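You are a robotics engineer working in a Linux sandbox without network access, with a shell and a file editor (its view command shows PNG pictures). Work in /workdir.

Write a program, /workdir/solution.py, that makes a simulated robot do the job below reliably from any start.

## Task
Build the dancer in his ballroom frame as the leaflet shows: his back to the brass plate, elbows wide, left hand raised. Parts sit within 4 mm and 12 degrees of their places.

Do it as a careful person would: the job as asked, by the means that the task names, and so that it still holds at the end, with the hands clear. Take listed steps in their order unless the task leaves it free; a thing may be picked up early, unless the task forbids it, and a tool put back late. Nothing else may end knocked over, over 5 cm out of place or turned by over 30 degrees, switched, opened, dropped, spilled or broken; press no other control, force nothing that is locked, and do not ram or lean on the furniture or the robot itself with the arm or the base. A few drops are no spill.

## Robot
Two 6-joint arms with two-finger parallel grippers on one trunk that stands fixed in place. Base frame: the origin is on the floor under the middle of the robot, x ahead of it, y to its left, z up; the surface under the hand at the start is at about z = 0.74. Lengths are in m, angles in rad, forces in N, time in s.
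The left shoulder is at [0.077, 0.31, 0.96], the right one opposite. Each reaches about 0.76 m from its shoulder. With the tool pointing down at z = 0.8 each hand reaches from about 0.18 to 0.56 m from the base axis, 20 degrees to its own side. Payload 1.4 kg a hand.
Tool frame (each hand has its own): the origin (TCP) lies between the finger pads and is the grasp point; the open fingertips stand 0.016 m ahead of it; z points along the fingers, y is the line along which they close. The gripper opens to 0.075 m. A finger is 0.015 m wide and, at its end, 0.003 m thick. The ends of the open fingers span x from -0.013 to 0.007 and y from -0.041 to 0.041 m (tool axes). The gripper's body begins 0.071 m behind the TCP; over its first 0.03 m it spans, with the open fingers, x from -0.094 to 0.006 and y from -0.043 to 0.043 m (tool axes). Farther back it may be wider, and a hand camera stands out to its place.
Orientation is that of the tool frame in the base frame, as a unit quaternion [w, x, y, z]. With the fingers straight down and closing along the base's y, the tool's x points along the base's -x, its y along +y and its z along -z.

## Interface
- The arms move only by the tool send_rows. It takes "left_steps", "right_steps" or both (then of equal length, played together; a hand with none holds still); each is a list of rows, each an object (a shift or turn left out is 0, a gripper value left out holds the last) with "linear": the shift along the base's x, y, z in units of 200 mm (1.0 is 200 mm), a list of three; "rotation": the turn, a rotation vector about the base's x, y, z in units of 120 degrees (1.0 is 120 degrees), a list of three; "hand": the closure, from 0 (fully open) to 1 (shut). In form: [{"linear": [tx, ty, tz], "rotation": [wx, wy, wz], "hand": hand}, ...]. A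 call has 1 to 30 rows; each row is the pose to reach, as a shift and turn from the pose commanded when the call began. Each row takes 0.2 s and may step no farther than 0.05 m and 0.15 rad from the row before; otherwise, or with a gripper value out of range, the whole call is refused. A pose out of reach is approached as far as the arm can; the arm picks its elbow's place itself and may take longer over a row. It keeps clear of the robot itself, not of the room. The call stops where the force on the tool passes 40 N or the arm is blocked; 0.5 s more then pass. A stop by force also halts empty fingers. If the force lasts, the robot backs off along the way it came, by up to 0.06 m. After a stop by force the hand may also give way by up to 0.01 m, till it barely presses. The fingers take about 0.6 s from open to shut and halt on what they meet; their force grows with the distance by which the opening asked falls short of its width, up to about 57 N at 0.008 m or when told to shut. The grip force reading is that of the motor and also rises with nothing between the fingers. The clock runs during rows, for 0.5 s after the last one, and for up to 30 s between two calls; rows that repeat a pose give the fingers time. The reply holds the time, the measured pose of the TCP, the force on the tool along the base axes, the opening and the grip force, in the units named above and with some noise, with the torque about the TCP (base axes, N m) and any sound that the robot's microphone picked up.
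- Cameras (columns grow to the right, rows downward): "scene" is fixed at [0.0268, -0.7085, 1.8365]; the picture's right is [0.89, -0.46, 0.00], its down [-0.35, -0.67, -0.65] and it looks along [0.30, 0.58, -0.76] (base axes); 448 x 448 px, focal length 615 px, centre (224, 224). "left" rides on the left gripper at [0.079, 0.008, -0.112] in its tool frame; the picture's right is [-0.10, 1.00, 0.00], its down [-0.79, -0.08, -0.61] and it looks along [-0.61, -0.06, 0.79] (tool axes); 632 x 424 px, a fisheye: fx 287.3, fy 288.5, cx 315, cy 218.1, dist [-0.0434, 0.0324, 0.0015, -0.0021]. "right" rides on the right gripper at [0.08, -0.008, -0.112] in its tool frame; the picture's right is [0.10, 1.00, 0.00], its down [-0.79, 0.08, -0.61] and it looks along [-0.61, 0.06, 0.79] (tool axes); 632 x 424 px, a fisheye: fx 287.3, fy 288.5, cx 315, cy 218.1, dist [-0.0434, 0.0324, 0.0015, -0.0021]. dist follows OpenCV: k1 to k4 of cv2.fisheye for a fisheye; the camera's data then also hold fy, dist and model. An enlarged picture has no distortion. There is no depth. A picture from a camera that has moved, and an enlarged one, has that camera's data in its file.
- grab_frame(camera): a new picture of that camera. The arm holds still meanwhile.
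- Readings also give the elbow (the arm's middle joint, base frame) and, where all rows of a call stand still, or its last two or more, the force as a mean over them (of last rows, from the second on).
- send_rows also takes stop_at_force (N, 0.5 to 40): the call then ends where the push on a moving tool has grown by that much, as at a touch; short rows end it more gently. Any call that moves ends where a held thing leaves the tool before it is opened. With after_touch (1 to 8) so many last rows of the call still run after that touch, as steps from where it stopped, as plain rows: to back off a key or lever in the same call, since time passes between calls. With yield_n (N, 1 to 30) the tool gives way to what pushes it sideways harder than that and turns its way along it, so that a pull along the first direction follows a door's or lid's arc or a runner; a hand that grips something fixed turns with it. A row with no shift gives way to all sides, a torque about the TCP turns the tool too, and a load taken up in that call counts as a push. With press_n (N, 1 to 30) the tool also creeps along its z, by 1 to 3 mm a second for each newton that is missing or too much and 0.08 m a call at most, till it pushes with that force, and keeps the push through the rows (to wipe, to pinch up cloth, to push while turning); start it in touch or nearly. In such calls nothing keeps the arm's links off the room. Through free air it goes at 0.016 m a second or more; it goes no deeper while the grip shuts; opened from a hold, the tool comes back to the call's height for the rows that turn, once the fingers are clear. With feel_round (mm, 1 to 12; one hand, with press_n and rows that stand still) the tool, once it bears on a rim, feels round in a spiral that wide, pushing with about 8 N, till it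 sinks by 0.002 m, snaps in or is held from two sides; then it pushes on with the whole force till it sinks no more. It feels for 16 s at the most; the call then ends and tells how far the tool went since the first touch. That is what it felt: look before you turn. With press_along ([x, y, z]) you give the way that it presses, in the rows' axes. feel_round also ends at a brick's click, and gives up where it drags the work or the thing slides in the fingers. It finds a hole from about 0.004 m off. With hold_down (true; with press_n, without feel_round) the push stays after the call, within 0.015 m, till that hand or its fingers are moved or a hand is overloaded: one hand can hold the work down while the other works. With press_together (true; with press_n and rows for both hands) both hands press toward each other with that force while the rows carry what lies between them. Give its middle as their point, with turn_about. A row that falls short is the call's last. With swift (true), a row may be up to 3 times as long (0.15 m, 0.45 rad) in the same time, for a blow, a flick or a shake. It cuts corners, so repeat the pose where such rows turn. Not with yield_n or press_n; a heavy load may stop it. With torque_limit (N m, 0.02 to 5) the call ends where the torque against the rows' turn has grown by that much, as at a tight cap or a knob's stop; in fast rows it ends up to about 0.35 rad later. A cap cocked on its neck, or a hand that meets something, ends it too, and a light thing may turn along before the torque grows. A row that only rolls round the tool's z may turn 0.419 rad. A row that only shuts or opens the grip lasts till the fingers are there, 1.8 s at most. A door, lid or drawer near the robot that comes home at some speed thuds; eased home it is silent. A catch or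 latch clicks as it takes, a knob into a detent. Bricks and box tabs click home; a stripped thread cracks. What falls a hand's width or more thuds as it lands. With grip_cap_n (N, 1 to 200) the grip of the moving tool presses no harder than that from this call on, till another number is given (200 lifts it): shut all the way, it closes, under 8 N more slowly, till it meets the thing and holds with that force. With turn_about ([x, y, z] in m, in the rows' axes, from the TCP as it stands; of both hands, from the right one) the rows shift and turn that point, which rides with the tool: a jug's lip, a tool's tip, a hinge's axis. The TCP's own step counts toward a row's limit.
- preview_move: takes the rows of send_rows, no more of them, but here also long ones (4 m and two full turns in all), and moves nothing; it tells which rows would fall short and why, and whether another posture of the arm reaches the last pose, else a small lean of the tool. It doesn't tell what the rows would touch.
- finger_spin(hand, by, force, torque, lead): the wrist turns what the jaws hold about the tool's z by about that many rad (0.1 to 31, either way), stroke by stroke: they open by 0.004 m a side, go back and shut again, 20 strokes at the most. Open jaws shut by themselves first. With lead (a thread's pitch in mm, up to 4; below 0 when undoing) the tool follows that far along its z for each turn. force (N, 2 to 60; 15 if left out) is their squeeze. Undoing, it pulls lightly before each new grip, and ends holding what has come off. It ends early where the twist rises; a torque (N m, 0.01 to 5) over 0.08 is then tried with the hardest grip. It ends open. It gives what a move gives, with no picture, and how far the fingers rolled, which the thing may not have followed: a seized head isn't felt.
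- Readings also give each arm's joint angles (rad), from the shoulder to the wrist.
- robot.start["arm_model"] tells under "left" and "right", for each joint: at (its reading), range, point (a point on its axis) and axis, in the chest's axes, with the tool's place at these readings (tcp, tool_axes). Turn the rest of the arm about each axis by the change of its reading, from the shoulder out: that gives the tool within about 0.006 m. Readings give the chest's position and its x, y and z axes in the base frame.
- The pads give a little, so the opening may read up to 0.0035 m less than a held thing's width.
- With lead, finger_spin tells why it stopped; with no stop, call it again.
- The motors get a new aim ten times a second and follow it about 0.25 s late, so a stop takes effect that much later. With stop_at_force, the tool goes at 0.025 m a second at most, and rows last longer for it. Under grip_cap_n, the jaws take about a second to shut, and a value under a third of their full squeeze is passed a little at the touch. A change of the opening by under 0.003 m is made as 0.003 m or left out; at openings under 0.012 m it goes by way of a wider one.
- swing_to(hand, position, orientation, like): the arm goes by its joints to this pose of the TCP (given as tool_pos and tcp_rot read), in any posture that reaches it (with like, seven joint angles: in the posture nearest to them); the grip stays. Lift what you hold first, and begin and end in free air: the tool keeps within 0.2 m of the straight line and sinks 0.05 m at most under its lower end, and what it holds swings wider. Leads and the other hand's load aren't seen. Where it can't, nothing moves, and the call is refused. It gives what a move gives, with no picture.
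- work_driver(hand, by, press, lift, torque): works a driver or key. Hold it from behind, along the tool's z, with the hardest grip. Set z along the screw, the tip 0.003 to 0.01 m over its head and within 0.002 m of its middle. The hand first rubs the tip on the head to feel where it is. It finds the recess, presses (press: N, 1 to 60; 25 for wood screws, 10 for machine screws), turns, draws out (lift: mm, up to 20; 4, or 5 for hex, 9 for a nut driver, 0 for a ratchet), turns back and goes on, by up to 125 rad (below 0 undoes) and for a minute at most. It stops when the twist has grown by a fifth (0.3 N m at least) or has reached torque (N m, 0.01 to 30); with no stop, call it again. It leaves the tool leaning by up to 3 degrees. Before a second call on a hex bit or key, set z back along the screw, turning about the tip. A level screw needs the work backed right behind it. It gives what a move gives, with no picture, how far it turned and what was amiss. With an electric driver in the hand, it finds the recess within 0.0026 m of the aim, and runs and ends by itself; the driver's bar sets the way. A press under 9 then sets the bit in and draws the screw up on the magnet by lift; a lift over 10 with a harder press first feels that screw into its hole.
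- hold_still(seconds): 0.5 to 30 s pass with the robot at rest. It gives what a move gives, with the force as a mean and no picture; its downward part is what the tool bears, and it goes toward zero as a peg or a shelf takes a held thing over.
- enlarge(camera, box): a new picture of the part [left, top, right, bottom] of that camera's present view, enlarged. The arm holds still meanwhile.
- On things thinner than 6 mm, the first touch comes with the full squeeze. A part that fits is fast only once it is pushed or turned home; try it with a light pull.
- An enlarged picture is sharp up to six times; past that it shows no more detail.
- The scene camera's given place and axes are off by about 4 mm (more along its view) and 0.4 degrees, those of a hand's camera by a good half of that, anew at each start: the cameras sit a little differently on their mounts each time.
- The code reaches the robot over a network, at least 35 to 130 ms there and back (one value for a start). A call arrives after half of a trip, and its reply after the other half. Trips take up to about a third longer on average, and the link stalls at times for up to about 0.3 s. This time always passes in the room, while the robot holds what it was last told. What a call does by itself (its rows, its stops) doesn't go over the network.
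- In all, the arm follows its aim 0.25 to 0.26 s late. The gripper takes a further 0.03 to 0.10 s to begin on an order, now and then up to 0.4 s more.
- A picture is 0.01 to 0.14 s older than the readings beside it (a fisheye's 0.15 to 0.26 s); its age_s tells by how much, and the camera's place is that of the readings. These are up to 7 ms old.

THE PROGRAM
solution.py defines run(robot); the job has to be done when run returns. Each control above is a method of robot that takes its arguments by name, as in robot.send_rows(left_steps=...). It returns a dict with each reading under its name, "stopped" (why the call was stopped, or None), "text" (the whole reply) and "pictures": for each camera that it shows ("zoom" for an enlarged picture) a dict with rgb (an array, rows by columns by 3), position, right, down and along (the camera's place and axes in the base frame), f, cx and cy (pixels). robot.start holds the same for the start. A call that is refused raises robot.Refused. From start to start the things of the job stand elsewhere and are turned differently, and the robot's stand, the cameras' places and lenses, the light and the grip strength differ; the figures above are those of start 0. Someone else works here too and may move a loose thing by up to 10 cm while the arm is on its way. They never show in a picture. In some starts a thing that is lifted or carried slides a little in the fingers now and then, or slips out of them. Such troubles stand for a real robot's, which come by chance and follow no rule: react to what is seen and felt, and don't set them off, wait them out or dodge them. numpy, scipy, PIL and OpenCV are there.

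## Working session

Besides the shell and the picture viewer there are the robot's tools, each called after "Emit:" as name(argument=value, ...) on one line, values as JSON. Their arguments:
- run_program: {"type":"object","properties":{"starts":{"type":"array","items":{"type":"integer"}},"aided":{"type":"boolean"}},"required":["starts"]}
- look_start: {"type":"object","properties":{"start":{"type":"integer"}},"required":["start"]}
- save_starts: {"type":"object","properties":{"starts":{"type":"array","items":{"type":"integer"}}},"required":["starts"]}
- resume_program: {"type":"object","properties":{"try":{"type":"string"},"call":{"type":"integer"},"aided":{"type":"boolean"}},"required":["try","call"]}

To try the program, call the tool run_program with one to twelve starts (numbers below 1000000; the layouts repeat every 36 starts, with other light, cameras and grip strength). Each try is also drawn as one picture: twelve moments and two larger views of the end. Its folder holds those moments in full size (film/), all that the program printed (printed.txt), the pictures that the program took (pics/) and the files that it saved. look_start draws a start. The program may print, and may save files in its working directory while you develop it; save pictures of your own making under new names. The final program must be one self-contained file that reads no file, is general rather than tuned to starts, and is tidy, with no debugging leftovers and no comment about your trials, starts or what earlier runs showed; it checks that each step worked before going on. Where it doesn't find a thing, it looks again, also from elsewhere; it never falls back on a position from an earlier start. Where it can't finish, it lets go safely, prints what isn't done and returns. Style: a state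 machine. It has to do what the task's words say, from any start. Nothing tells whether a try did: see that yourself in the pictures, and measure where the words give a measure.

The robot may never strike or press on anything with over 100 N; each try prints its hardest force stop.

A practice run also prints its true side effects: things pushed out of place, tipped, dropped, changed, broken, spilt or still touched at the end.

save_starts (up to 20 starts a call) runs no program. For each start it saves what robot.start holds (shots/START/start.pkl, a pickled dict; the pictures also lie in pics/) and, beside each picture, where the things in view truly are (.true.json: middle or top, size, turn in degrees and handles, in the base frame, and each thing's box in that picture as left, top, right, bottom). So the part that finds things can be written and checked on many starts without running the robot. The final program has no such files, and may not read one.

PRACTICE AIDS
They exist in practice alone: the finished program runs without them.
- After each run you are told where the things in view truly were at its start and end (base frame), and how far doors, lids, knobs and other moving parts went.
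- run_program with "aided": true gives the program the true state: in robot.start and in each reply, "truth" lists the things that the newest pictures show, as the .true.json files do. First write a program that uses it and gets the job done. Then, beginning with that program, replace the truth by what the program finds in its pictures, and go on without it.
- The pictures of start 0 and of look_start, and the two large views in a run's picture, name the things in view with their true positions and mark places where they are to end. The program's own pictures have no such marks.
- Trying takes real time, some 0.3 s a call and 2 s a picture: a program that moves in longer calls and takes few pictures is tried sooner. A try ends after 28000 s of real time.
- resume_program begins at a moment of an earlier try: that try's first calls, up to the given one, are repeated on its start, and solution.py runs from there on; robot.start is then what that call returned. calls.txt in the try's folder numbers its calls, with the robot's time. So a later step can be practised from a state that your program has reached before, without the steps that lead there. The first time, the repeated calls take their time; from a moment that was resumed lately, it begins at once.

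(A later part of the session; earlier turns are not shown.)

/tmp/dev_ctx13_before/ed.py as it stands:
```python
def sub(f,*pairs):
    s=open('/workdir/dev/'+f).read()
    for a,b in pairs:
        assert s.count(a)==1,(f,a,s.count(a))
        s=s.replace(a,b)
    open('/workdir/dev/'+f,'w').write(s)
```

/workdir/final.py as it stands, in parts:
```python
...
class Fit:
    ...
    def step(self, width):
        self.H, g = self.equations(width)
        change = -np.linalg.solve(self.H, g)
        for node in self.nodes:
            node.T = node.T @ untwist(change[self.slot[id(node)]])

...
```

```bash
cd /workdir/dev && ls && wc -l [a-l]_*.py && cat l_job.py
```

```text
__pycache__
a_geom.py
b_shape.py
build.py
c_vision.py
cal.pkl
cam.pkl
d_parts.py
dbg.py
drive.py
e1.py
e_belief.py
ed.py
ex.py
f_space.py
fp.py
g_arm.py
h_room.py
i_match.py
j_find.py
k_plan.py
kin0.py
l_job.py
m_arm.py
m_body.py
m_chest.py
m_grip.py
m_pelvis.py
m_rest.py
m_rest2.py
m_room.py
m_scap.py
m_shoe.py
mod.py
nr.py
p1.py
pc.py
rv.py
s1.py
s2.py
sfit.py
sheet.py
show.py
sm.py
stub_full.py
sv.py
t1.py
t10.py
t11.py
t12.py
t13.py
t14.py
t15.py
t16.py
t17.py
t18.py
t19.py
t2.py
t20.py
t21.py
t22.py
t23.py
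t24.py
t25.py
t26.py
t3.py
t4.py
t5.py
t6.py
t7.py
t8.py
t9.py
tab.py
u1.py
viz.py
vs.py
   167 a_geom.py
   241 b_shape.py
   312 c_vision.py
   131 d_parts.py
   162 e_belief.py
   103 f_space.py
   166 g_arm.py
   296 h_room.py
   216 i_match.py
   406 j_find.py
   438 k_plan.py
   555 l_job.py
  3193 total
from k_plan import *


# ---------------------------------------------------------------- the job

MOST_SETBACKS, MOST_GRIPS, MOST_SEARCHES, MOST_REVIEWS = 15, 20, 3, 4    # for one step; the reviews for the whole job
TILTS = np.array([(0, 0, 0), (1, 0, 0), (-1, 0, 0), (0, 1, 0), (0, -1, 0), (0, 0, 0)]) * 1.5 * DEG


class Job:
    """A state machine. Each state does one thing, checks it, and gives the next state."""

    def __init__(self, robot):
        self.room = Room(robot)
        self.finder, self.planner = Finder(self.room), Planner(self.room)
        self.built, self.part, self.plan = {}, None, None
        self.at_peg, self.reviewed, self.reviews = False, False, 0
        self.take_up(STEPS[0])

    def run(self):
        state = self.survey
        while state:
            state = self.advance(state)

    def advance(self, state):
        try:
            return state()
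        except (Setback, ArithmeticError, LookupError, ValueError) as setback:
            print(f'{self.step.name}: {setback}')
            if not isinstance(setback,Setback): import traceback,sys;traceback.print_exc(file=sys.stdout) #DBG
            self.setbacks += 1
            return self.recover if self.setbacks <= MOST_SETBACKS else self.finish

    # ------------------------------------------------------------ helpers

    @property
    def arm(self):
        return self.plan.arm

    @property
    def bearer(self):
        return self.built.get(self.step.bearer, self.room.plinth)

    @property
    def seat(self):
        return self.bearer.pose @ self.plan.goal

    @property
    def depth(self):
        """How far the mouth of the hole is below the tip of the peg."""
        return self.step.length - self.off_seat()[2]

    def take_up(self, step):
        self.step, self.avoid = step, []
        self.setbacks = self.grips = self.searches = self.looks = self.tamps = 0

    def tool_at(self, height, aside=0, turned=(0, 0, 0)):
        """The tool's pose in which the held part is that high above its seat."""
        return self.seat @ pose(turn(turned), height * EZ + aside) @ inverse(self.part.T)

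    def off_seat(self):
        """How the part is shifted and turned from its seat."""
        return twist(inverse(self.seat) @ self.part.pose)

    def has_slid(self):
        shift, angle = gap(inverse(self.part.T), self.plan.hold)
        return shift > 3.5 * MM or angle > 7 * DEG

    def take_stock(self, arm):
        before = self.room.plinth.pose
        self.finder.take_stock(arm, [])
        shift, angle = gap(before, self.room.plinth.pose)
        if shift > 10 * MM or angle > 6 * DEG:
            raise Setback('the plinth has moved')

    def go(self, tool):
        """Takes the working hand to a pose; it looks around before it leaves the open.
        Where it doesn't get there, its grip stays among those to avoid."""
        arm, other = self.arm, self.arm.other
        crossed = (tool - other.tool)[1, 3] * BASE[arm.side][1] < 0
        if not other.held and gap(arm.tool, tool)[0] > 0.1 and (crossed or gap(other.tool, tool)[0] < 0.22):
            self.room.dismiss(other)
        self.avoid.append((arm, self.plan.hold))
        self.room.travel(arm, tool, make_way=not other.held)
        self.avoid.pop()
        self.take_stock(arm)
        arm.home_in(tool, 2.5 * MM)

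    def watch(self, points, work, dislike=None):
        """Sets the other arm's camera to see the points, best from across the working arm's view."""
        room, watcher = self.room, self.arm.other
        own = unit((work[0] @ self.arm.camera)[:3, 3] - points.mean(0))
        dislike = dislike or (lambda ways: 4 * (ways @ own) ** 2 + 2 * np.abs(ways[:, 2] - 0.4))
        if room.visit(watcher, points, 0.26, dislike, work, self.part):
            self.take_stock(watcher)
        else:
            room.park(watcher)

    def watch_part(self, work, dislike=None):
        self.watch(apply(self.part.pose, self.part.shape.skin(self.part.shape.radius / 2)[0]), work, dislike)

    def look(self, point, width):
        """Enlarged pictures of a place from each hand that faces it."""
        return [self.room.snap(arm, point, width) for arm in self.room.arms if arm.faces(point)]

    def look_at_part(self):
        return self.look(self.part.middle, 2.2 * self.part.shape.radius + 30 * MM)

    def near_peg(self, play):
        """The parts of the figure around the peg. They may have given way by the play, where they were touched."""
        tip = apply(self.seat, self.step.length * EZ)
        near = [thing for thing in self.built.values() if thing is self.bearer or np.linalg.norm(thing.middle - tip) < 0.08]
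        for thing in near:
            self.room.belief.loosen(thing, thing.scatter(play, 0.4 * play, 30 * play, 10 * play))
        return near

    def look_at_peg(self, reach, play=0.0):
        """Learns how the held part stands to the figure; gives how well the part fits the pictures."""
        room, part = self.room, self.part
        points = np.concatenate([apply(part.pose, part.shape.hull), [apply(self.seat, (self.step.length - 0.03) * EZ)]])
        middle = (points.min(0) + points.max(0)) / 2
        pictures = self.look(middle, 2 * np.linalg.norm(points - middle, axis=1).max() + 25 * MM)
        room.belief.loosen(part, part.scatter(0.2 * reach, 0.05 * reach, 2 * reach, 6 * reach, self.arm.tool[:3, 1]))
        room.belief.loosen(room.plinth, room.plinth.scatter(0.1 * reach, 0, 0, reach))
        near = self.near_peg(play)
        verdict = room.observe(pictures, [part, room.plinth] + near + self.arm.fingers, reach)
        print('   peg',len(pictures),' '.join(f'{t.kind[:6]}:{v:.2f}' for t,v in verdict.items() if v is not None),'off',self.off_seat()*1000,'hold',twist(inverse(self.plan.hold)@inverse(part.T))*1000) #DBG
        witnesses = near if verdict[self.bearer] is None else [self.bearer]
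        if min(verdict[part] or 0, max((verdict[thing] or 0 for thing in witnesses), default=0)) < 0.35:
            raise Setback('the part or its peg is not where it should be')
        return verdict[part]

    def look_from_both_sides(self, points, distance):
        """Sets both cameras to see the points, from other sides than the present ones."""
        room, middle = self.room, points.mean(0)
        earlier = [unit((arm.tool @ arm.camera)[:3, 3] - middle) for arm in room.arms]
        for arm in room.arms:
            if room.visit(arm, points, distance, lambda ways: 2 * np.abs(ways[:, 2] - 0.35) + crowding(ways, earlier, 0.9), subject=self.part):
                earlier.append(unit((arm.tool @ arm.camera)[:3, 3] - middle))
                self.finder.take_stock(arm, [])

    def feel(self, aside, yaw):
        """Presses the part gently on the peg's tip; gives how deep it got."""
        for force in (1, 2):
            self.arm.press_down(self.tool_at(self.step.length - 2 * MM, aside, yaw * EZ), force, (6 + 4 * force) * MM)
            print('   feel',aside[:2]*1000,'%.1f'%(yaw/DEG),force,(self.off_seat()-np.r_[0,0,self.step.length,0,0,0])*1000) #DBG
            if not 3.3 * MM < self.depth < ON_PEG:
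                break
        return self.depth

    def threaded(self):
        """Whether the hole has found the peg; where it feels so, a look has to bear that out."""
        if self.depth < ON_PEG:
            return False
        self.look_at_peg(4 * MM, 1 * MM)
        return self.depth >= ON_PEG - 0.5 * MM

    def sunk(self):
        """How deep the part may sit on the step's peg, in whatever way; nothing if it is elsewhere."""
        points = apply(inverse(self.bearer.pose @ self.step.seat) @ self.part.pose, self.part.shape.hull)
        low, high = points.min(0), points.max(0)
        return max(self.step.length - low[2], 0) if high.min() > 0 and low[:2].max() < 0 else 0

    def pegged_on(self):
        """The plinth or the mat on whose peg the part may sit, or None."""
        part = self.part
        for stands in self.room.stands:
            if part.shape.depth(apply(inverse(part.pose) @ stands.pose, stands.shape.points)).min() < 0:
                return stands.carrier
        return self.room.plinth if self.sunk() else None

    def shown(self, base):
        """How well a mat or the plinth shows in its place; None if it isn't in view."""
        room = self.room
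        room.belief.loosen(base, base.scatter(1 * MM, 0, 0, 0.005))
        return room.observe([room.snap(arm) for arm in room.arms], [base], 5 * MM, least=0.5)[base]

    def unwedge(self, arm, base):
        """Turns the held part square to its peg, on which the grip may have wedged it."""
        part, axes = self.part, (base.pose if base.kind == 'mat' else self.bearer.pose @ self.step.seat)[:3, :3]
        for _ in range(3):
            seen = self.finder.examine(part, self.look_at_part(), [np.eye(4)])
            goal = pose(axes @ np.round(axes.T @ part.pose[:3, :3]), part.pose[:3, 3])
            print('   unwedge',seen,twist(inverse(goal)@part.pose)*1000) #DBG
            if not seen or not 0.06 < np.linalg.norm(goal - part.pose) / 2 ** 0.5 < 0.3:
                break
            arm.glide(goal @ inverse(part.T), 3 * MM, free=False)

    def draw_off(self, arm, base, height):
        """Lifts a lightly held part off a peg, bit by bit. If the peg's base comes along, it is set back and let go."""
        self.unwedge(arm, base)
        stages = [shifted(arm.tool, rise * EZ) for rise in np.linspace(0, height, int(height / 0.026) + 2)]
        before = self.shown(base)
        for last, stage in zip(stages, stages[1:]):
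            with contextlib.suppress(Setback):
                arm.glide(stage, 4 * MM, free=False)
            after = self.shown(base)
            print('   drawn',base.kind,before,after,(arm.tool-stage)[:3,3]*1000) #DBG
            if gap(arm.tool, stage)[0] > 0.015 or (before and after is not None and after < 0.7 * before - 0.05):
                arm.glide(last, 3 * MM, free=False)
                self.room.assume(self.part, self.part.pose, self.room.mat_near(self.part.middle))
                self.let_go(arm, 8 * MM)
                raise Setback('the part sticks on its peg')
        arm.grip(0)

    def close_on(self, arm, part, hold, force):
        """Shuts the fingers; tells whether they met the part."""
        arm.grip(0, force)
        print('   width %.1f %.1f'%(self.plan.width*1000,arm.opening*1000),'miss',twist(inverse(part.pose@hold)@arm.tool)*1000) #DBG
        if not max(self.plan.width - 6 * MM, EMPTY) < arm.opening < self.plan.width + 4 * MM:
            return False
        miss = apply(inverse(arm.tool), (part.pose @ hold)[:3, 3]) * [1, 0, 1]
        arm.held = part
        self.room.assume(part, arm.tool @ pose(position=miss) @ inverse(hold), arm.hand)
        return True

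    def let_go(self, arm, wider):
        arm.held = None
        arm.grip(arm.opening + 1.5 * MM + wider)
        ways = np.array([backed(arm.tool, distance) for distance in np.linspace(BACK_OFF, BACK_OFF / 2, 5)])
        arm.glide(ways[np.append(slack(arm.hand.joints(ways[:-1])) > 0.02, True).argmax()], 8 * MM)

    # ------------------------------------------------------------ states

    def survey(self):
        self.finder.survey()
        return self.seek if self.finder.missing else self.choose

    def choose(self):
        """Takes up the leaflet's next step, with the part that is easiest to bring."""
        step = next((step for step in STEPS if step.name not in self.built), None)
        self.part = self.plan = None
        if step is None:
            return self.finish if self.reviewed or self.reviews >= MOST_REVIEWS else self.review
        if step is not self.step:
            self.take_up(step)
        loose = [part for part in self.room.loose if part.kind == step.kind]
        if not loose or self.room.lost or self.finder.plinth_lost:
            return self.seek
        plans = list(filter(None, [self.planner.plan(part, step, self.bearer, self.avoid) for part in loose]))
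        if not plans:
            raise Setback('no hand can take the part')
        self.plan = min(plans, key=lambda plan: plan.cost)
        self.part = self.plan.part
        return self.approach

    def decide(self):
        """Plans the part's next move from where it is now."""
        plan = self.planner.plan(self.part, self.step, self.bearer, self.avoid)
        if plan is None:
            raise Setback('no way is known to bring the part to its peg')
        self.plan = plan
        if self.grips > MOST_GRIPS:
            return self.finish
        if self.arm.held is not self.part:
            return self.approach
        return {'seat': self.carry, 'table': self.put_down, 'air': self.offer}[plan.way]

    def approach(self):
        """Brings the open hand before the part, and looks at it closely."""
        room, arm, part = self.room, self.arm, self.part
        tool = part.pose @ self.plan.hold
        room.withdraw(arm)
        arm.grip(self.plan.opening)
        self.go(backed(tool, BACK_OFF))
        if not room.holder(part):
            self.watch_part([tool, backed(tool, BACK_OFF), shifted(tool, LIFT * EZ)])
        if not self.finder.examine(part, self.look_at_part(), variants(part.kind)):
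            self.part = part if room.holder(part) else room.remove(part)
            raise Setback('the part is not where it was')
        shift, angle = gap(tool, part.pose @ self.plan.hold)
        if shift < 6 * MM and angle < 10 * DEG:
            return self.take
        self.grips += 0.5
        return self.decide

    def take(self):
        """Closes the fingers on the part, and frees it from the table or from the other hand."""
        room, arm, part, plan = self.room, self.arm, self.part, self.plan
        giver = room.holder(part)
        self.grips += 1
        self.avoid.append((arm, plan.hold))
        arm.home_in(backed(part.pose @ plan.hold, 16 * MM), 2 * MM)
        if (room.observe(self.look_at_part(), [part] + arm.fingers, 3 * MM)[part] or 1) < 0.3:
            raise Setback('the part has moved')
        tool, base, sunk = part.pose @ plan.hold, None if giver else self.pegged_on(), self.sunk()
        arm.home_in(backed(tool, 16 * MM), 2 * MM)
        arm.glide(tool, 4 * MM, free=False)
        if gap(arm.tool, tool)[0] > 2.5 * MM:
            arm.glide(shifted(tool, ((tool - arm.tool)[:3, 3] / 2).clip(-2 * MM, 2 * MM)), 4 * MM, free=False)
        if gap(arm.tool, tool)[0] > 7 * MM:
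            raise Setback('the hand does not get to the part')
        if not self.close_on(arm, part, plan.hold, LIGHT_GRIP if base else FULL_GRIP):
            self.let_go(arm, max(plan.opening - arm.opening, 6 * MM))
            raise Setback('the fingers missed the part')
        if giver:
            self.let_go(giver, 8 * MM)
        elif base:
            self.draw_off(arm, base, LIFT + sunk)
        else:
            arm.glide(shifted(arm.tool, LIFT * EZ), 5 * MM)
        return self.gauge

    def gauge(self):
        """Measures how the part sits in the fingers."""
        part = self.part
        if not self.arm.other.faces(part.middle):
            self.watch_part([self.arm.tool])
        pictures = self.look_at_part()
        seen = self.finder.examine(part, pictures, variants(part.kind))
        if seen and part.kind in ROUND and hole_turn(part.shape, part.pose, pictures) is None:
            self.watch_part([self.arm.tool], lambda ways: 6 * (0.8 - np.abs(ways @ part.pose[:3, 2])).clip(0))
            seen = self.finder.examine(part, self.look_at_part(), variants(part.kind))
        if not seen:
            raise Setback('the part is not to be seen in the fingers')
        return self.decide

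    def put_down(self):
        """Sets the part on a free place of the table."""
        room, arm, part = self.room, self.arm, self.part
        self.go(shifted(self.plan.goal, LIFT * EZ) @ inverse(part.T))
        room.belief.loosen(part, part.scatter(*GRIP_PLAY, arm.tool[:3, 1]))
        room.observe(self.look_at_part(), [part] + arm.fingers, 4 * MM)
        arm.glide(shifted(self.plan.goal, (self.plan.release + 4 * MM) * EZ) @ inverse(part.T))
        arm.glide(shifted(self.plan.goal, (self.plan.release - 1.5 * MM) * EZ) @ inverse(part.T), 2 * MM, free=False)
        print('   down',twist(inverse(self.plan.goal)@part.pose)*1000) #DBG
        room.assume(part, self.plan.goal, room.mat_near(part.middle))
        self.let_go(arm, 11 * MM)
        return self.decide if part.kind == self.step.kind and self.step.name not in self.built else self.choose

    def offer(self):
        """Holds the part out for the other hand."""
        self.grips += 0.5
        self.room.dismiss(self.arm.other)
        self.go(self.plan.goal @ inverse(self.part.T))
        return self.decide

    def carry(self):
        """Brings the part above its peg."""
        step, plan = self.step, self.plan
        self.go(self.tool_at(step.length + STAND_OFF))
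        work = [self.tool_at(step.length + h) for h in (3 * MM, STAND_OFF)] + [backed(self.tool_at(plan.release), d) for d in (0, BACK_OFF)]
        self.watch(apply(self.seat, np.concatenate([ring(square(0.006), step.length + h) for h in (-0.006, 0.002, 0.008)])), work)
        if self.look_at_peg(6 * MM) < 0.7:
            self.finder.examine(self.part, self.look_at_part(), [np.eye(4)])
        return self.gauge if self.has_slid() else self.align

    def align(self):
        """Brings the hole just above the peg's tip, till a look no longer tells anything new."""
        self.at_peg = True
        for height in (9 * MM, 3.5 * MM, 3.5 * MM, 3.5 * MM):
            self.arm.glide(self.tool_at(self.step.length + height), 5 * MM)
            before = self.off_seat()
            print('   glided',before*1000) #DBG
            self.look_at_peg(3 * MM)
            news = self.off_seat() - before
            if height < 5 * MM and np.linalg.norm(news[:3]) < 0.7 * MM and np.linalg.norm(news[3:]) < 2 * DEG:
                break
        return self.thread

    def thread(self):
        """Lowers the hole over the peg's tip. Where the part lands on the tip, it feels around for the hole;
        where the tip enters but the square doesn't, it turns the part a little each way."""
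        arm, length = self.arm, self.step.length
        for radius, turns in ((2 * MM, 3), (3.2 * MM, 8), (1.5 * MM, 8)):
            arm.home_in(self.tool_at(length + 3.5 * MM), 1.2 * MM, 3 * MM)
            arm.glide(self.tool_at(length - 6.5 * MM), 1.5 * MM, free=False)
            print('   tap',(self.off_seat()-np.r_[0,0,self.step.length,0,0,0])*1000) #DBG
            if self.threaded():
                return self.lower
            places, depths = np.append([np.zeros(3)], ring(oval(radius, radius, count=9 if radius > 2 * MM else 6), 0), 0), []
            for aside in places:
                depths.append(self.feel(aside, 0))
                if depths[-1] > min(min(depths) + 1.4 * MM, 3 * MM):
                    break
            for yaw in np.outer((1, -1), np.arange(1, turns + 1)).ravel() * 1.5 * DEG:
                if self.threaded():
                    return self.lower
                self.feel(places[np.argmax(depths)], yaw)
            if self.threaded():
                return self.lower
            arm.glide(self.tool_at(length + 3.5 * MM), 3 * MM)
            self.look_at_peg(4 * MM, 1 * MM)
        self.avoid.append((arm, self.plan.hold))
        raise Setback('the hole does not find the peg')

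    def lower(self):
        """Guides the part down its peg in a light grip, in which it can set itself straight, and lets go.
        Where the part sticks, it is pressed and rocked."""
        room, arm, part, plan = self.room, self.arm, self.part, self.plan
        off = self.off_seat()
        if np.linalg.norm(off[:2]) > 3.5 * MM:
            raise Setback('the part went beside its peg')
        part.put(self.seat @ untwist(off * [0, 0, 1, 1, 1, 0]), arm.hand)
        arm.grip(0, LIGHT_GRIP)
        print('   light %.1f %.1f'%(arm.opening*1000,arm.robot.last[arm.side+'_gripper_force'])) #DBG
        for tilt in TILTS:
            while (height := self.off_seat()[2]) > plan.release + 1 * MM:
                aim = max(height - 18 * MM, plan.release - 4 * MM)
                arm.glide(self.tool_at(aim), 4 * MM, free=False)
                print('   lowered',self.off_seat()*1000) #DBG
                if self.off_seat()[2] > (height + max(aim, 0)) / 2:
                    break
            if (height := self.off_seat()[2]) < plan.release + 1.5 * MM:
                break
            arm.press_down(self.tool_at(height, turned=tilt), 2.5, height - plan.release + 8 * MM)
            print('   pressed',self.off_seat()*1000) #DBG
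        arm.glide(self.tool_at(max(self.off_seat()[2] - 1 * MM, 0)), 4 * MM, free=False)
        slides = np.arange(3 * MM, min(off[2] - self.off_seat()[2] + 3 * MM, 20 * MM), 3 * MM)
        self.finder.examine(part, self.look_at_part(), pose(position=np.outer(slides, EZ)))
        print('   before letting go',self.off_seat()*1000) #DBG
        if self.depth < ON_PEG - 1.5 * MM:
            raise Setback('the part has slid in the fingers instead of down its peg')
        room.assume(part, self.seat, room.plinth)
        self.looks = self.tamps = 0
        self.let_go(arm, 6 * MM)
        return self.verify

    def verify(self):
        """Checks that the part sits on its seat; if in doubt, it looks again from elsewhere."""
        room, part, length = self.room, self.part, self.step.length
        room.belief.loosen(room.plinth, room.plinth.scatter(1.5 * MM, 0, 0, 0.02))
        self.near_peg(1 * MM)
        figure, reach = [room.plinth] + list(self.built.values()), length * bool(self.looks)
        room.assume(part, self.seat, room.plinth)
        if self.looks or not any(arm.faces(part.middle) for arm in room.arms):
            self.look_from_both_sides(apply(self.seat, part.shape.skin(part.shape.radius / 2)[0]), 0.22)
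        pictures = self.look(part.middle + reach / 2 * EZ, 2.2 * part.shape.radius + reach + 45 * MM)
        room.observe(pictures, figure, 5 * MM)
        moves = [pose(position=height * EZ) for height in np.arange(0, max(reach, 9 * MM), 4 * MM)]
        moves += [pose(turn(axis * angle), (length - 2 * MM) * EZ) for axis in around(angles=range(0, 360, 45)) for angle in (0.2, 0.5) if reach]
        seen = self.finder.examine(part, pictures, moves)
        off = self.off_seat()
        aside, turned = np.linalg.norm(off[:2]), np.linalg.norm(off[3:])
        print('   verify',seen,off*1000) #DBG
        if seen and aside < 3 * MM and turned < 10 * DEG and -4 * MM < off[2] < 2.5 * MM:
            # Later seats are reckoned from this part, so a symmetric one counts as turned the leaflet's way.
            part.put(shifted(self.bearer.pose @ self.step.seat, off[2] * EZ), room.plinth)
            room.belief.restart(part, part.scatter(*SEAT_PLAY))
            room.observe(pictures, figure + [part], 2 * MM)
            print('   seated',self.off_seat()*1000,'on plinth',twist(part.T)*1000) #DBG
            self.built[self.step.name], self.at_peg, self.reviewed = part, False, False
            return self.choose
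        self.looks += 1
        if self.looks < (2 if seen else 3):
            return self.verify
        if seen and aside < 4 * MM and turned < 20 * DEG and self.depth > 3 * MM and self.tamps < 4:
            return self.tamp
        self.at_peg = False
        if seen:
            room.assume(part, part.pose, room.table)
        else:
            self.part = room.remove(part)
        raise Setback('the part does not sit on its seat')

    def tamp(self):
        """Pushes a part that has stuck on its peg down with the shut fingertips."""
        room, part, height = self.room, self.part, max(self.off_seat()[2], 0)
        self.looks, self.tamps = 1, self.tamps + 1
        if found := self.planner.tamping(part, height):
            arm = self.plan.arm = found[0]
            touch = found[1]
            room.withdraw(arm)
            arm.grip(0, LIGHT_GRIP)
            before = [backed(shifted(part.pose @ touch, 5 * MM * EZ), distance) for distance in (0, BACK_OFF)]
            self.go(before[1])
            self.watch_part(before)
            for distance in (12 * MM, 0):
                room.observe(self.look_at_part(), [part, room.plinth] + self.near_peg(0) + arm.fingers, 4 * MM)
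                arm.home_in(backed(shifted(part.pose @ touch, 5 * MM * EZ), distance), 1 * MM, 4 * MM)
            arm.glide(shifted(part.pose @ touch, -(height + min(self.tamps, 3) * 2 * MM) * EZ), 1.5 * MM, free=False)
            print('   tamped',twist(inverse(part.pose)@arm.tool@inverse(touch))*1000,height*1000) #DBG
            arm.glide(before[0], 3 * MM, free=False)
            arm.glide(before[1])
        return self.verify

    def review(self):
        """Looks the figure over, and takes up again the steps whose parts have come off."""
        room = self.room
        self.reviews += 1
        figure = [room.plinth] + list(self.built.values())
        points = np.concatenate([apply(thing.pose, thing.shape.hull[::6]) for thing in figure[-10:]])
        self.look_from_both_sides(points, 0.3)
        middle = (points.min(0) + points.max(0)) / 2
        verdict = room.observe(self.look(middle, 2 * np.linalg.norm(points - middle, axis=1).max() + 0.04), figure, 5 * MM, 100)
        print('   review',' '.join(f'{t.kind[:12]}:{v:.2f}' for t,v in verdict.items() if v is not None)) #DBG
        self.reviewed = True
        for step in reversed(STEPS):
            part = self.built.get(step.name)
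            if part and (verdict[part] or 1) < 0.25 and not any(later.name in self.built and later.locks(step) for later in STEPS):
                print(f'the {step.name} has come off')
                room.remove(self.built.pop(step.name))
        return self.choose

    def recover(self):
        """Frees the hands after a setback, and finds out what they still hold."""
        room = self.room
        if room.plinth is None:
            return self.survey if self.finder.missing == KIT else self.choose
        for arm in room.arms:
            if arm.held:
                arm.grip(0, LIGHT_GRIP if self.at_peg else FULL_GRIP)
            if arm.held and arm.opening < EMPTY:
                part, arm.held = arm.held, None
                if self.at_peg:
                    room.assume(part, self.seat, room.plinth)
                else:
                    self.part = room.remove(part)
            elif arm.held and self.at_peg:
                self.draw_off(arm, room.plinth, max(self.depth + STAND_OFF, 0))
                self.at_peg = False
        holder = self.part and room.holder(self.part)
        for arm in room.arms:
            room.withdraw(arm)
            if arm is not holder and not self.at_peg:
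                room.dismiss(arm)
        if self.at_peg:
            return self.verify
        if holder:
            self.finder.look_at_plinth(holder.other)
            self.plan.arm = holder
            return self.gauge if self.setbacks % 3 and not self.finder.plinth_lost else self.set_aside
        return self.review if self.built and self.setbacks % 4 == 0 else self.choose

    def set_aside(self):
        """Puts the part down, to begin its step afresh."""
        self.plan = self.planner.leave(self.part) or self.plan
        return self.put_down if self.plan.way == 'table' else self.gauge

    def seek(self):
        """Looks for what has gone astray: first around where it was last, then all over the table."""
        room, finder = self.room, self.finder
        places = [apply(inverse(room.table.T), place)[:2] for place in room.lost] + [np.zeros(2)] * finder.plinth_lost
        for place in places:
            if finder.missing or finder.plinth_lost:
                finder.comb(place - 0.14, place + 0.14)
        if finder.missing or finder.plinth_lost:
            self.searches += 1
            finder.comb(*WHOLE_AREA)
        room.lost = []
        return self.choose if self.searches < MOST_SEARCHES or not (finder.missing or finder.plinth_lost) else self.finish

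    def finish(self):
        """Leaves the hands empty and clear, and tells what isn't done."""
        room = self.room
        for arm in room.arms * 2:
            try:
                if arm.held and arm.opening > EMPTY and (plan := self.planner.leave(arm.held)):
                    self.part, self.plan = arm.held, plan
                    self.put_down()
                room.dismiss(arm)
            except Setback as setback:
                print(f'while clearing the hands: {setback}')
        undone = [step.name for step in STEPS if step.name not in self.built]
        print('Not done: ' + ', '.join(undone) if undone else 'The dancer is built.')
```

```bash
cd /workdir/dev && python - <<'EOF'
from ed import sub
sub('l_job.py',("""            self.built[self.step.name], self.at_peg, self.reviewed = part, False, False
""","""            self.built[self.step.name], self.at_peg, self.reviewed = part, False, False
            print(f'{self.step.name}: seated')
"""))
EOF
cat build.py; python build.py; wc /workdir/final.py; cd /workdir && python -c "import final; print('ok')"; grep -n "DBG\|open(\|pickle\|truth" final.py | head; tail -12 final.py; head -40 final.py
```

```text
"""concatenates the modules into /workdir/final.py"""
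import re,glob,ast,sys
HEAD='''"""Builds the dancer on his plinth, part by part, in the order of the leaflet.

The shapes of the parts are fitted to the pictures of both hand cameras. One Kalman filter keeps the poses of all
things together with the errors of both arms, so that one hand can watch while the other works. For each part a
planner finds a grip that reaches from where it lies to its peg, if need be by way of the table or the other hand.
The class Job, at the end, is the state machine that runs it all.
"""
import os

os.environ['OMP_NUM_THREADS'] = os.environ['OPENBLAS_NUM_THREADS'] = '1'    # the matrices are too small for threads

'''
parts=[]
for f in sorted(glob.glob('/workdir/dev/[a-l]_*.py')):
    lines=[l for l in open(f).read().split('\n') if not l.endswith('#DBG') and not re.match(r'from [a-l]_\w+ import \*|import time$',l)]
    parts.append('\n'.join(lines).strip('\n'))
text=HEAD+'\n\n\n'.join(parts)+'\n\n\ndef run(robot):\n    Job(robot).run()\n'
open('/workdir/final.py','w').write(text)
tree=ast.parse(text)
defs=[n.name for n in ast.walk(tree) if isinstance(n,(ast.FunctionDef,ast.ClassDef))]+[t.id for n in tree.body if isinstance(n,ast.Assign) for x in n.targets for t in ast.walk(x) if isinstance(t,ast.Name)]
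print('unused:',[d for d in set(defs) if not d.startswith('__') and len(re.findall(r'\b'+d+r'\b',text))<=defs.count(d)])
top=[n.name for n in tree.body if isinstance(n,(ast.FunctionDef,ast.ClassDef))];print('twice:',[d for d in set(top) if top.count(d)>1])
print(len(text.split('\n')),'lines; longest',sorted(map(len,text.split('\n')))[-5:],'DBG' in text,'time.' in text)
unused: []
twice: []
3175 lines; longest [146, 147, 148, 149, 149] False False
  3174  20955 170090 /workdir/final.py
ok
                if arm.held and arm.opening > EMPTY and (plan := self.planner.leave(arm.held)):
                    self.part, self.plan = arm.held, plan
                    self.put_down()
                room.dismiss(arm)
            except Setback as setback:
                print(f'while clearing the hands: {setback}')
        undone = [step.name for step in STEPS if step.name not in self.built]
        print('Not done: ' + ', '.join(undone) if undone else 'The dancer is built.')


def run(robot):
    Job(robot).run()
"""Builds the dancer on his plinth, part by part, in the order of the leaflet.

The shapes of the parts are fitted to the pictures of both hand cameras. One Kalman filter keeps the poses of all
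things together with the errors of both arms, so that one hand can watch while the other works. For each part a
planner finds a grip that reaches from where it lies to its peg, if need be by way of the table or the other hand.
The class Job, at the end, is the state machine that runs it all.
"""
import os

os.environ['OMP_NUM_THREADS'] = os.environ['OPENBLAS_NUM_THREADS'] = '1'    # the matrices are too small for threads

import contextlib
import copy
import functools

import cv2
import numpy as np
from scipy import ndimage
from scipy.linalg import block_diag
from scipy.sparse import csr_matrix
from scipy.sparse.csgraph import dijkstra
from scipy.spatial import ConvexHull, cKDTree
from scipy.spatial.transform import Rotation

cv2.setNumThreads(1)
MM = 0.001
DEG = np.pi / 180
EX, EY, EZ = np.eye(3)


# ---------------------------------------------------------------- poses (4 x 4 matrices)

def unit(v):
    v = np.asarray(v, float)
    return v / (np.linalg.norm(v, axis=-1, keepdims=True) + 1e-12)


def cross(a, b):
    a, b = np.asarray(a), np.asarray(b)
    return a[..., [1, 2, 0]] * b[..., [2, 0, 1]] - a[..., [2, 0, 1]] * b[..., [1, 2, 0]]
```

```bash
cd /workdir/dev && grep -n "#DBG" [a-l]_*.py | grep -v "^\S*\s*print(" | cut -c1-220; python -m pyflakes ../final.py 2>/dev/null | head; cat stub_full.py; free -m
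```

```text
g_arm.py:104:        open('glides.txt','a').write(repr((self.side,len(fade),count,*[np.round(v,4).tolist() for v in (self.hand.q,solve_joints(self.side,self.aim)-self.hand.q,self.tool[:3,3]-goal[:3,3],turn_vector(self.to
l_job.py:30:            if not isinstance(setback,Setback): import traceback,sys;traceback.print_exc(file=sys.stdout) #DBG
import os
os.environ['OMP_NUM_THREADS']=os.environ['OPENBLAS_NUM_THREADS']='1'
import sys;sys.path.insert(0,'/workdir/dev')
import drive
def run(robot):
    drive.drive(robot,cap=8400)
               total        used        free      shared  buff/cache   available
Mem:            3984         440        3240          13         599        3544
Swap:              0           0           0
```

```bash
cd /workdir && cp final.py solution.py && cp final.py /workdir/dev/final_v1.py.txt; df -h /workdir | tail -1; ls /workdir
```

```text
/dev/vda        252G   24G   58G  29% /
dev
dev_ctx6
dev_ctx8_backup
final.py
pics
runs
shots
solution.py
start0
```

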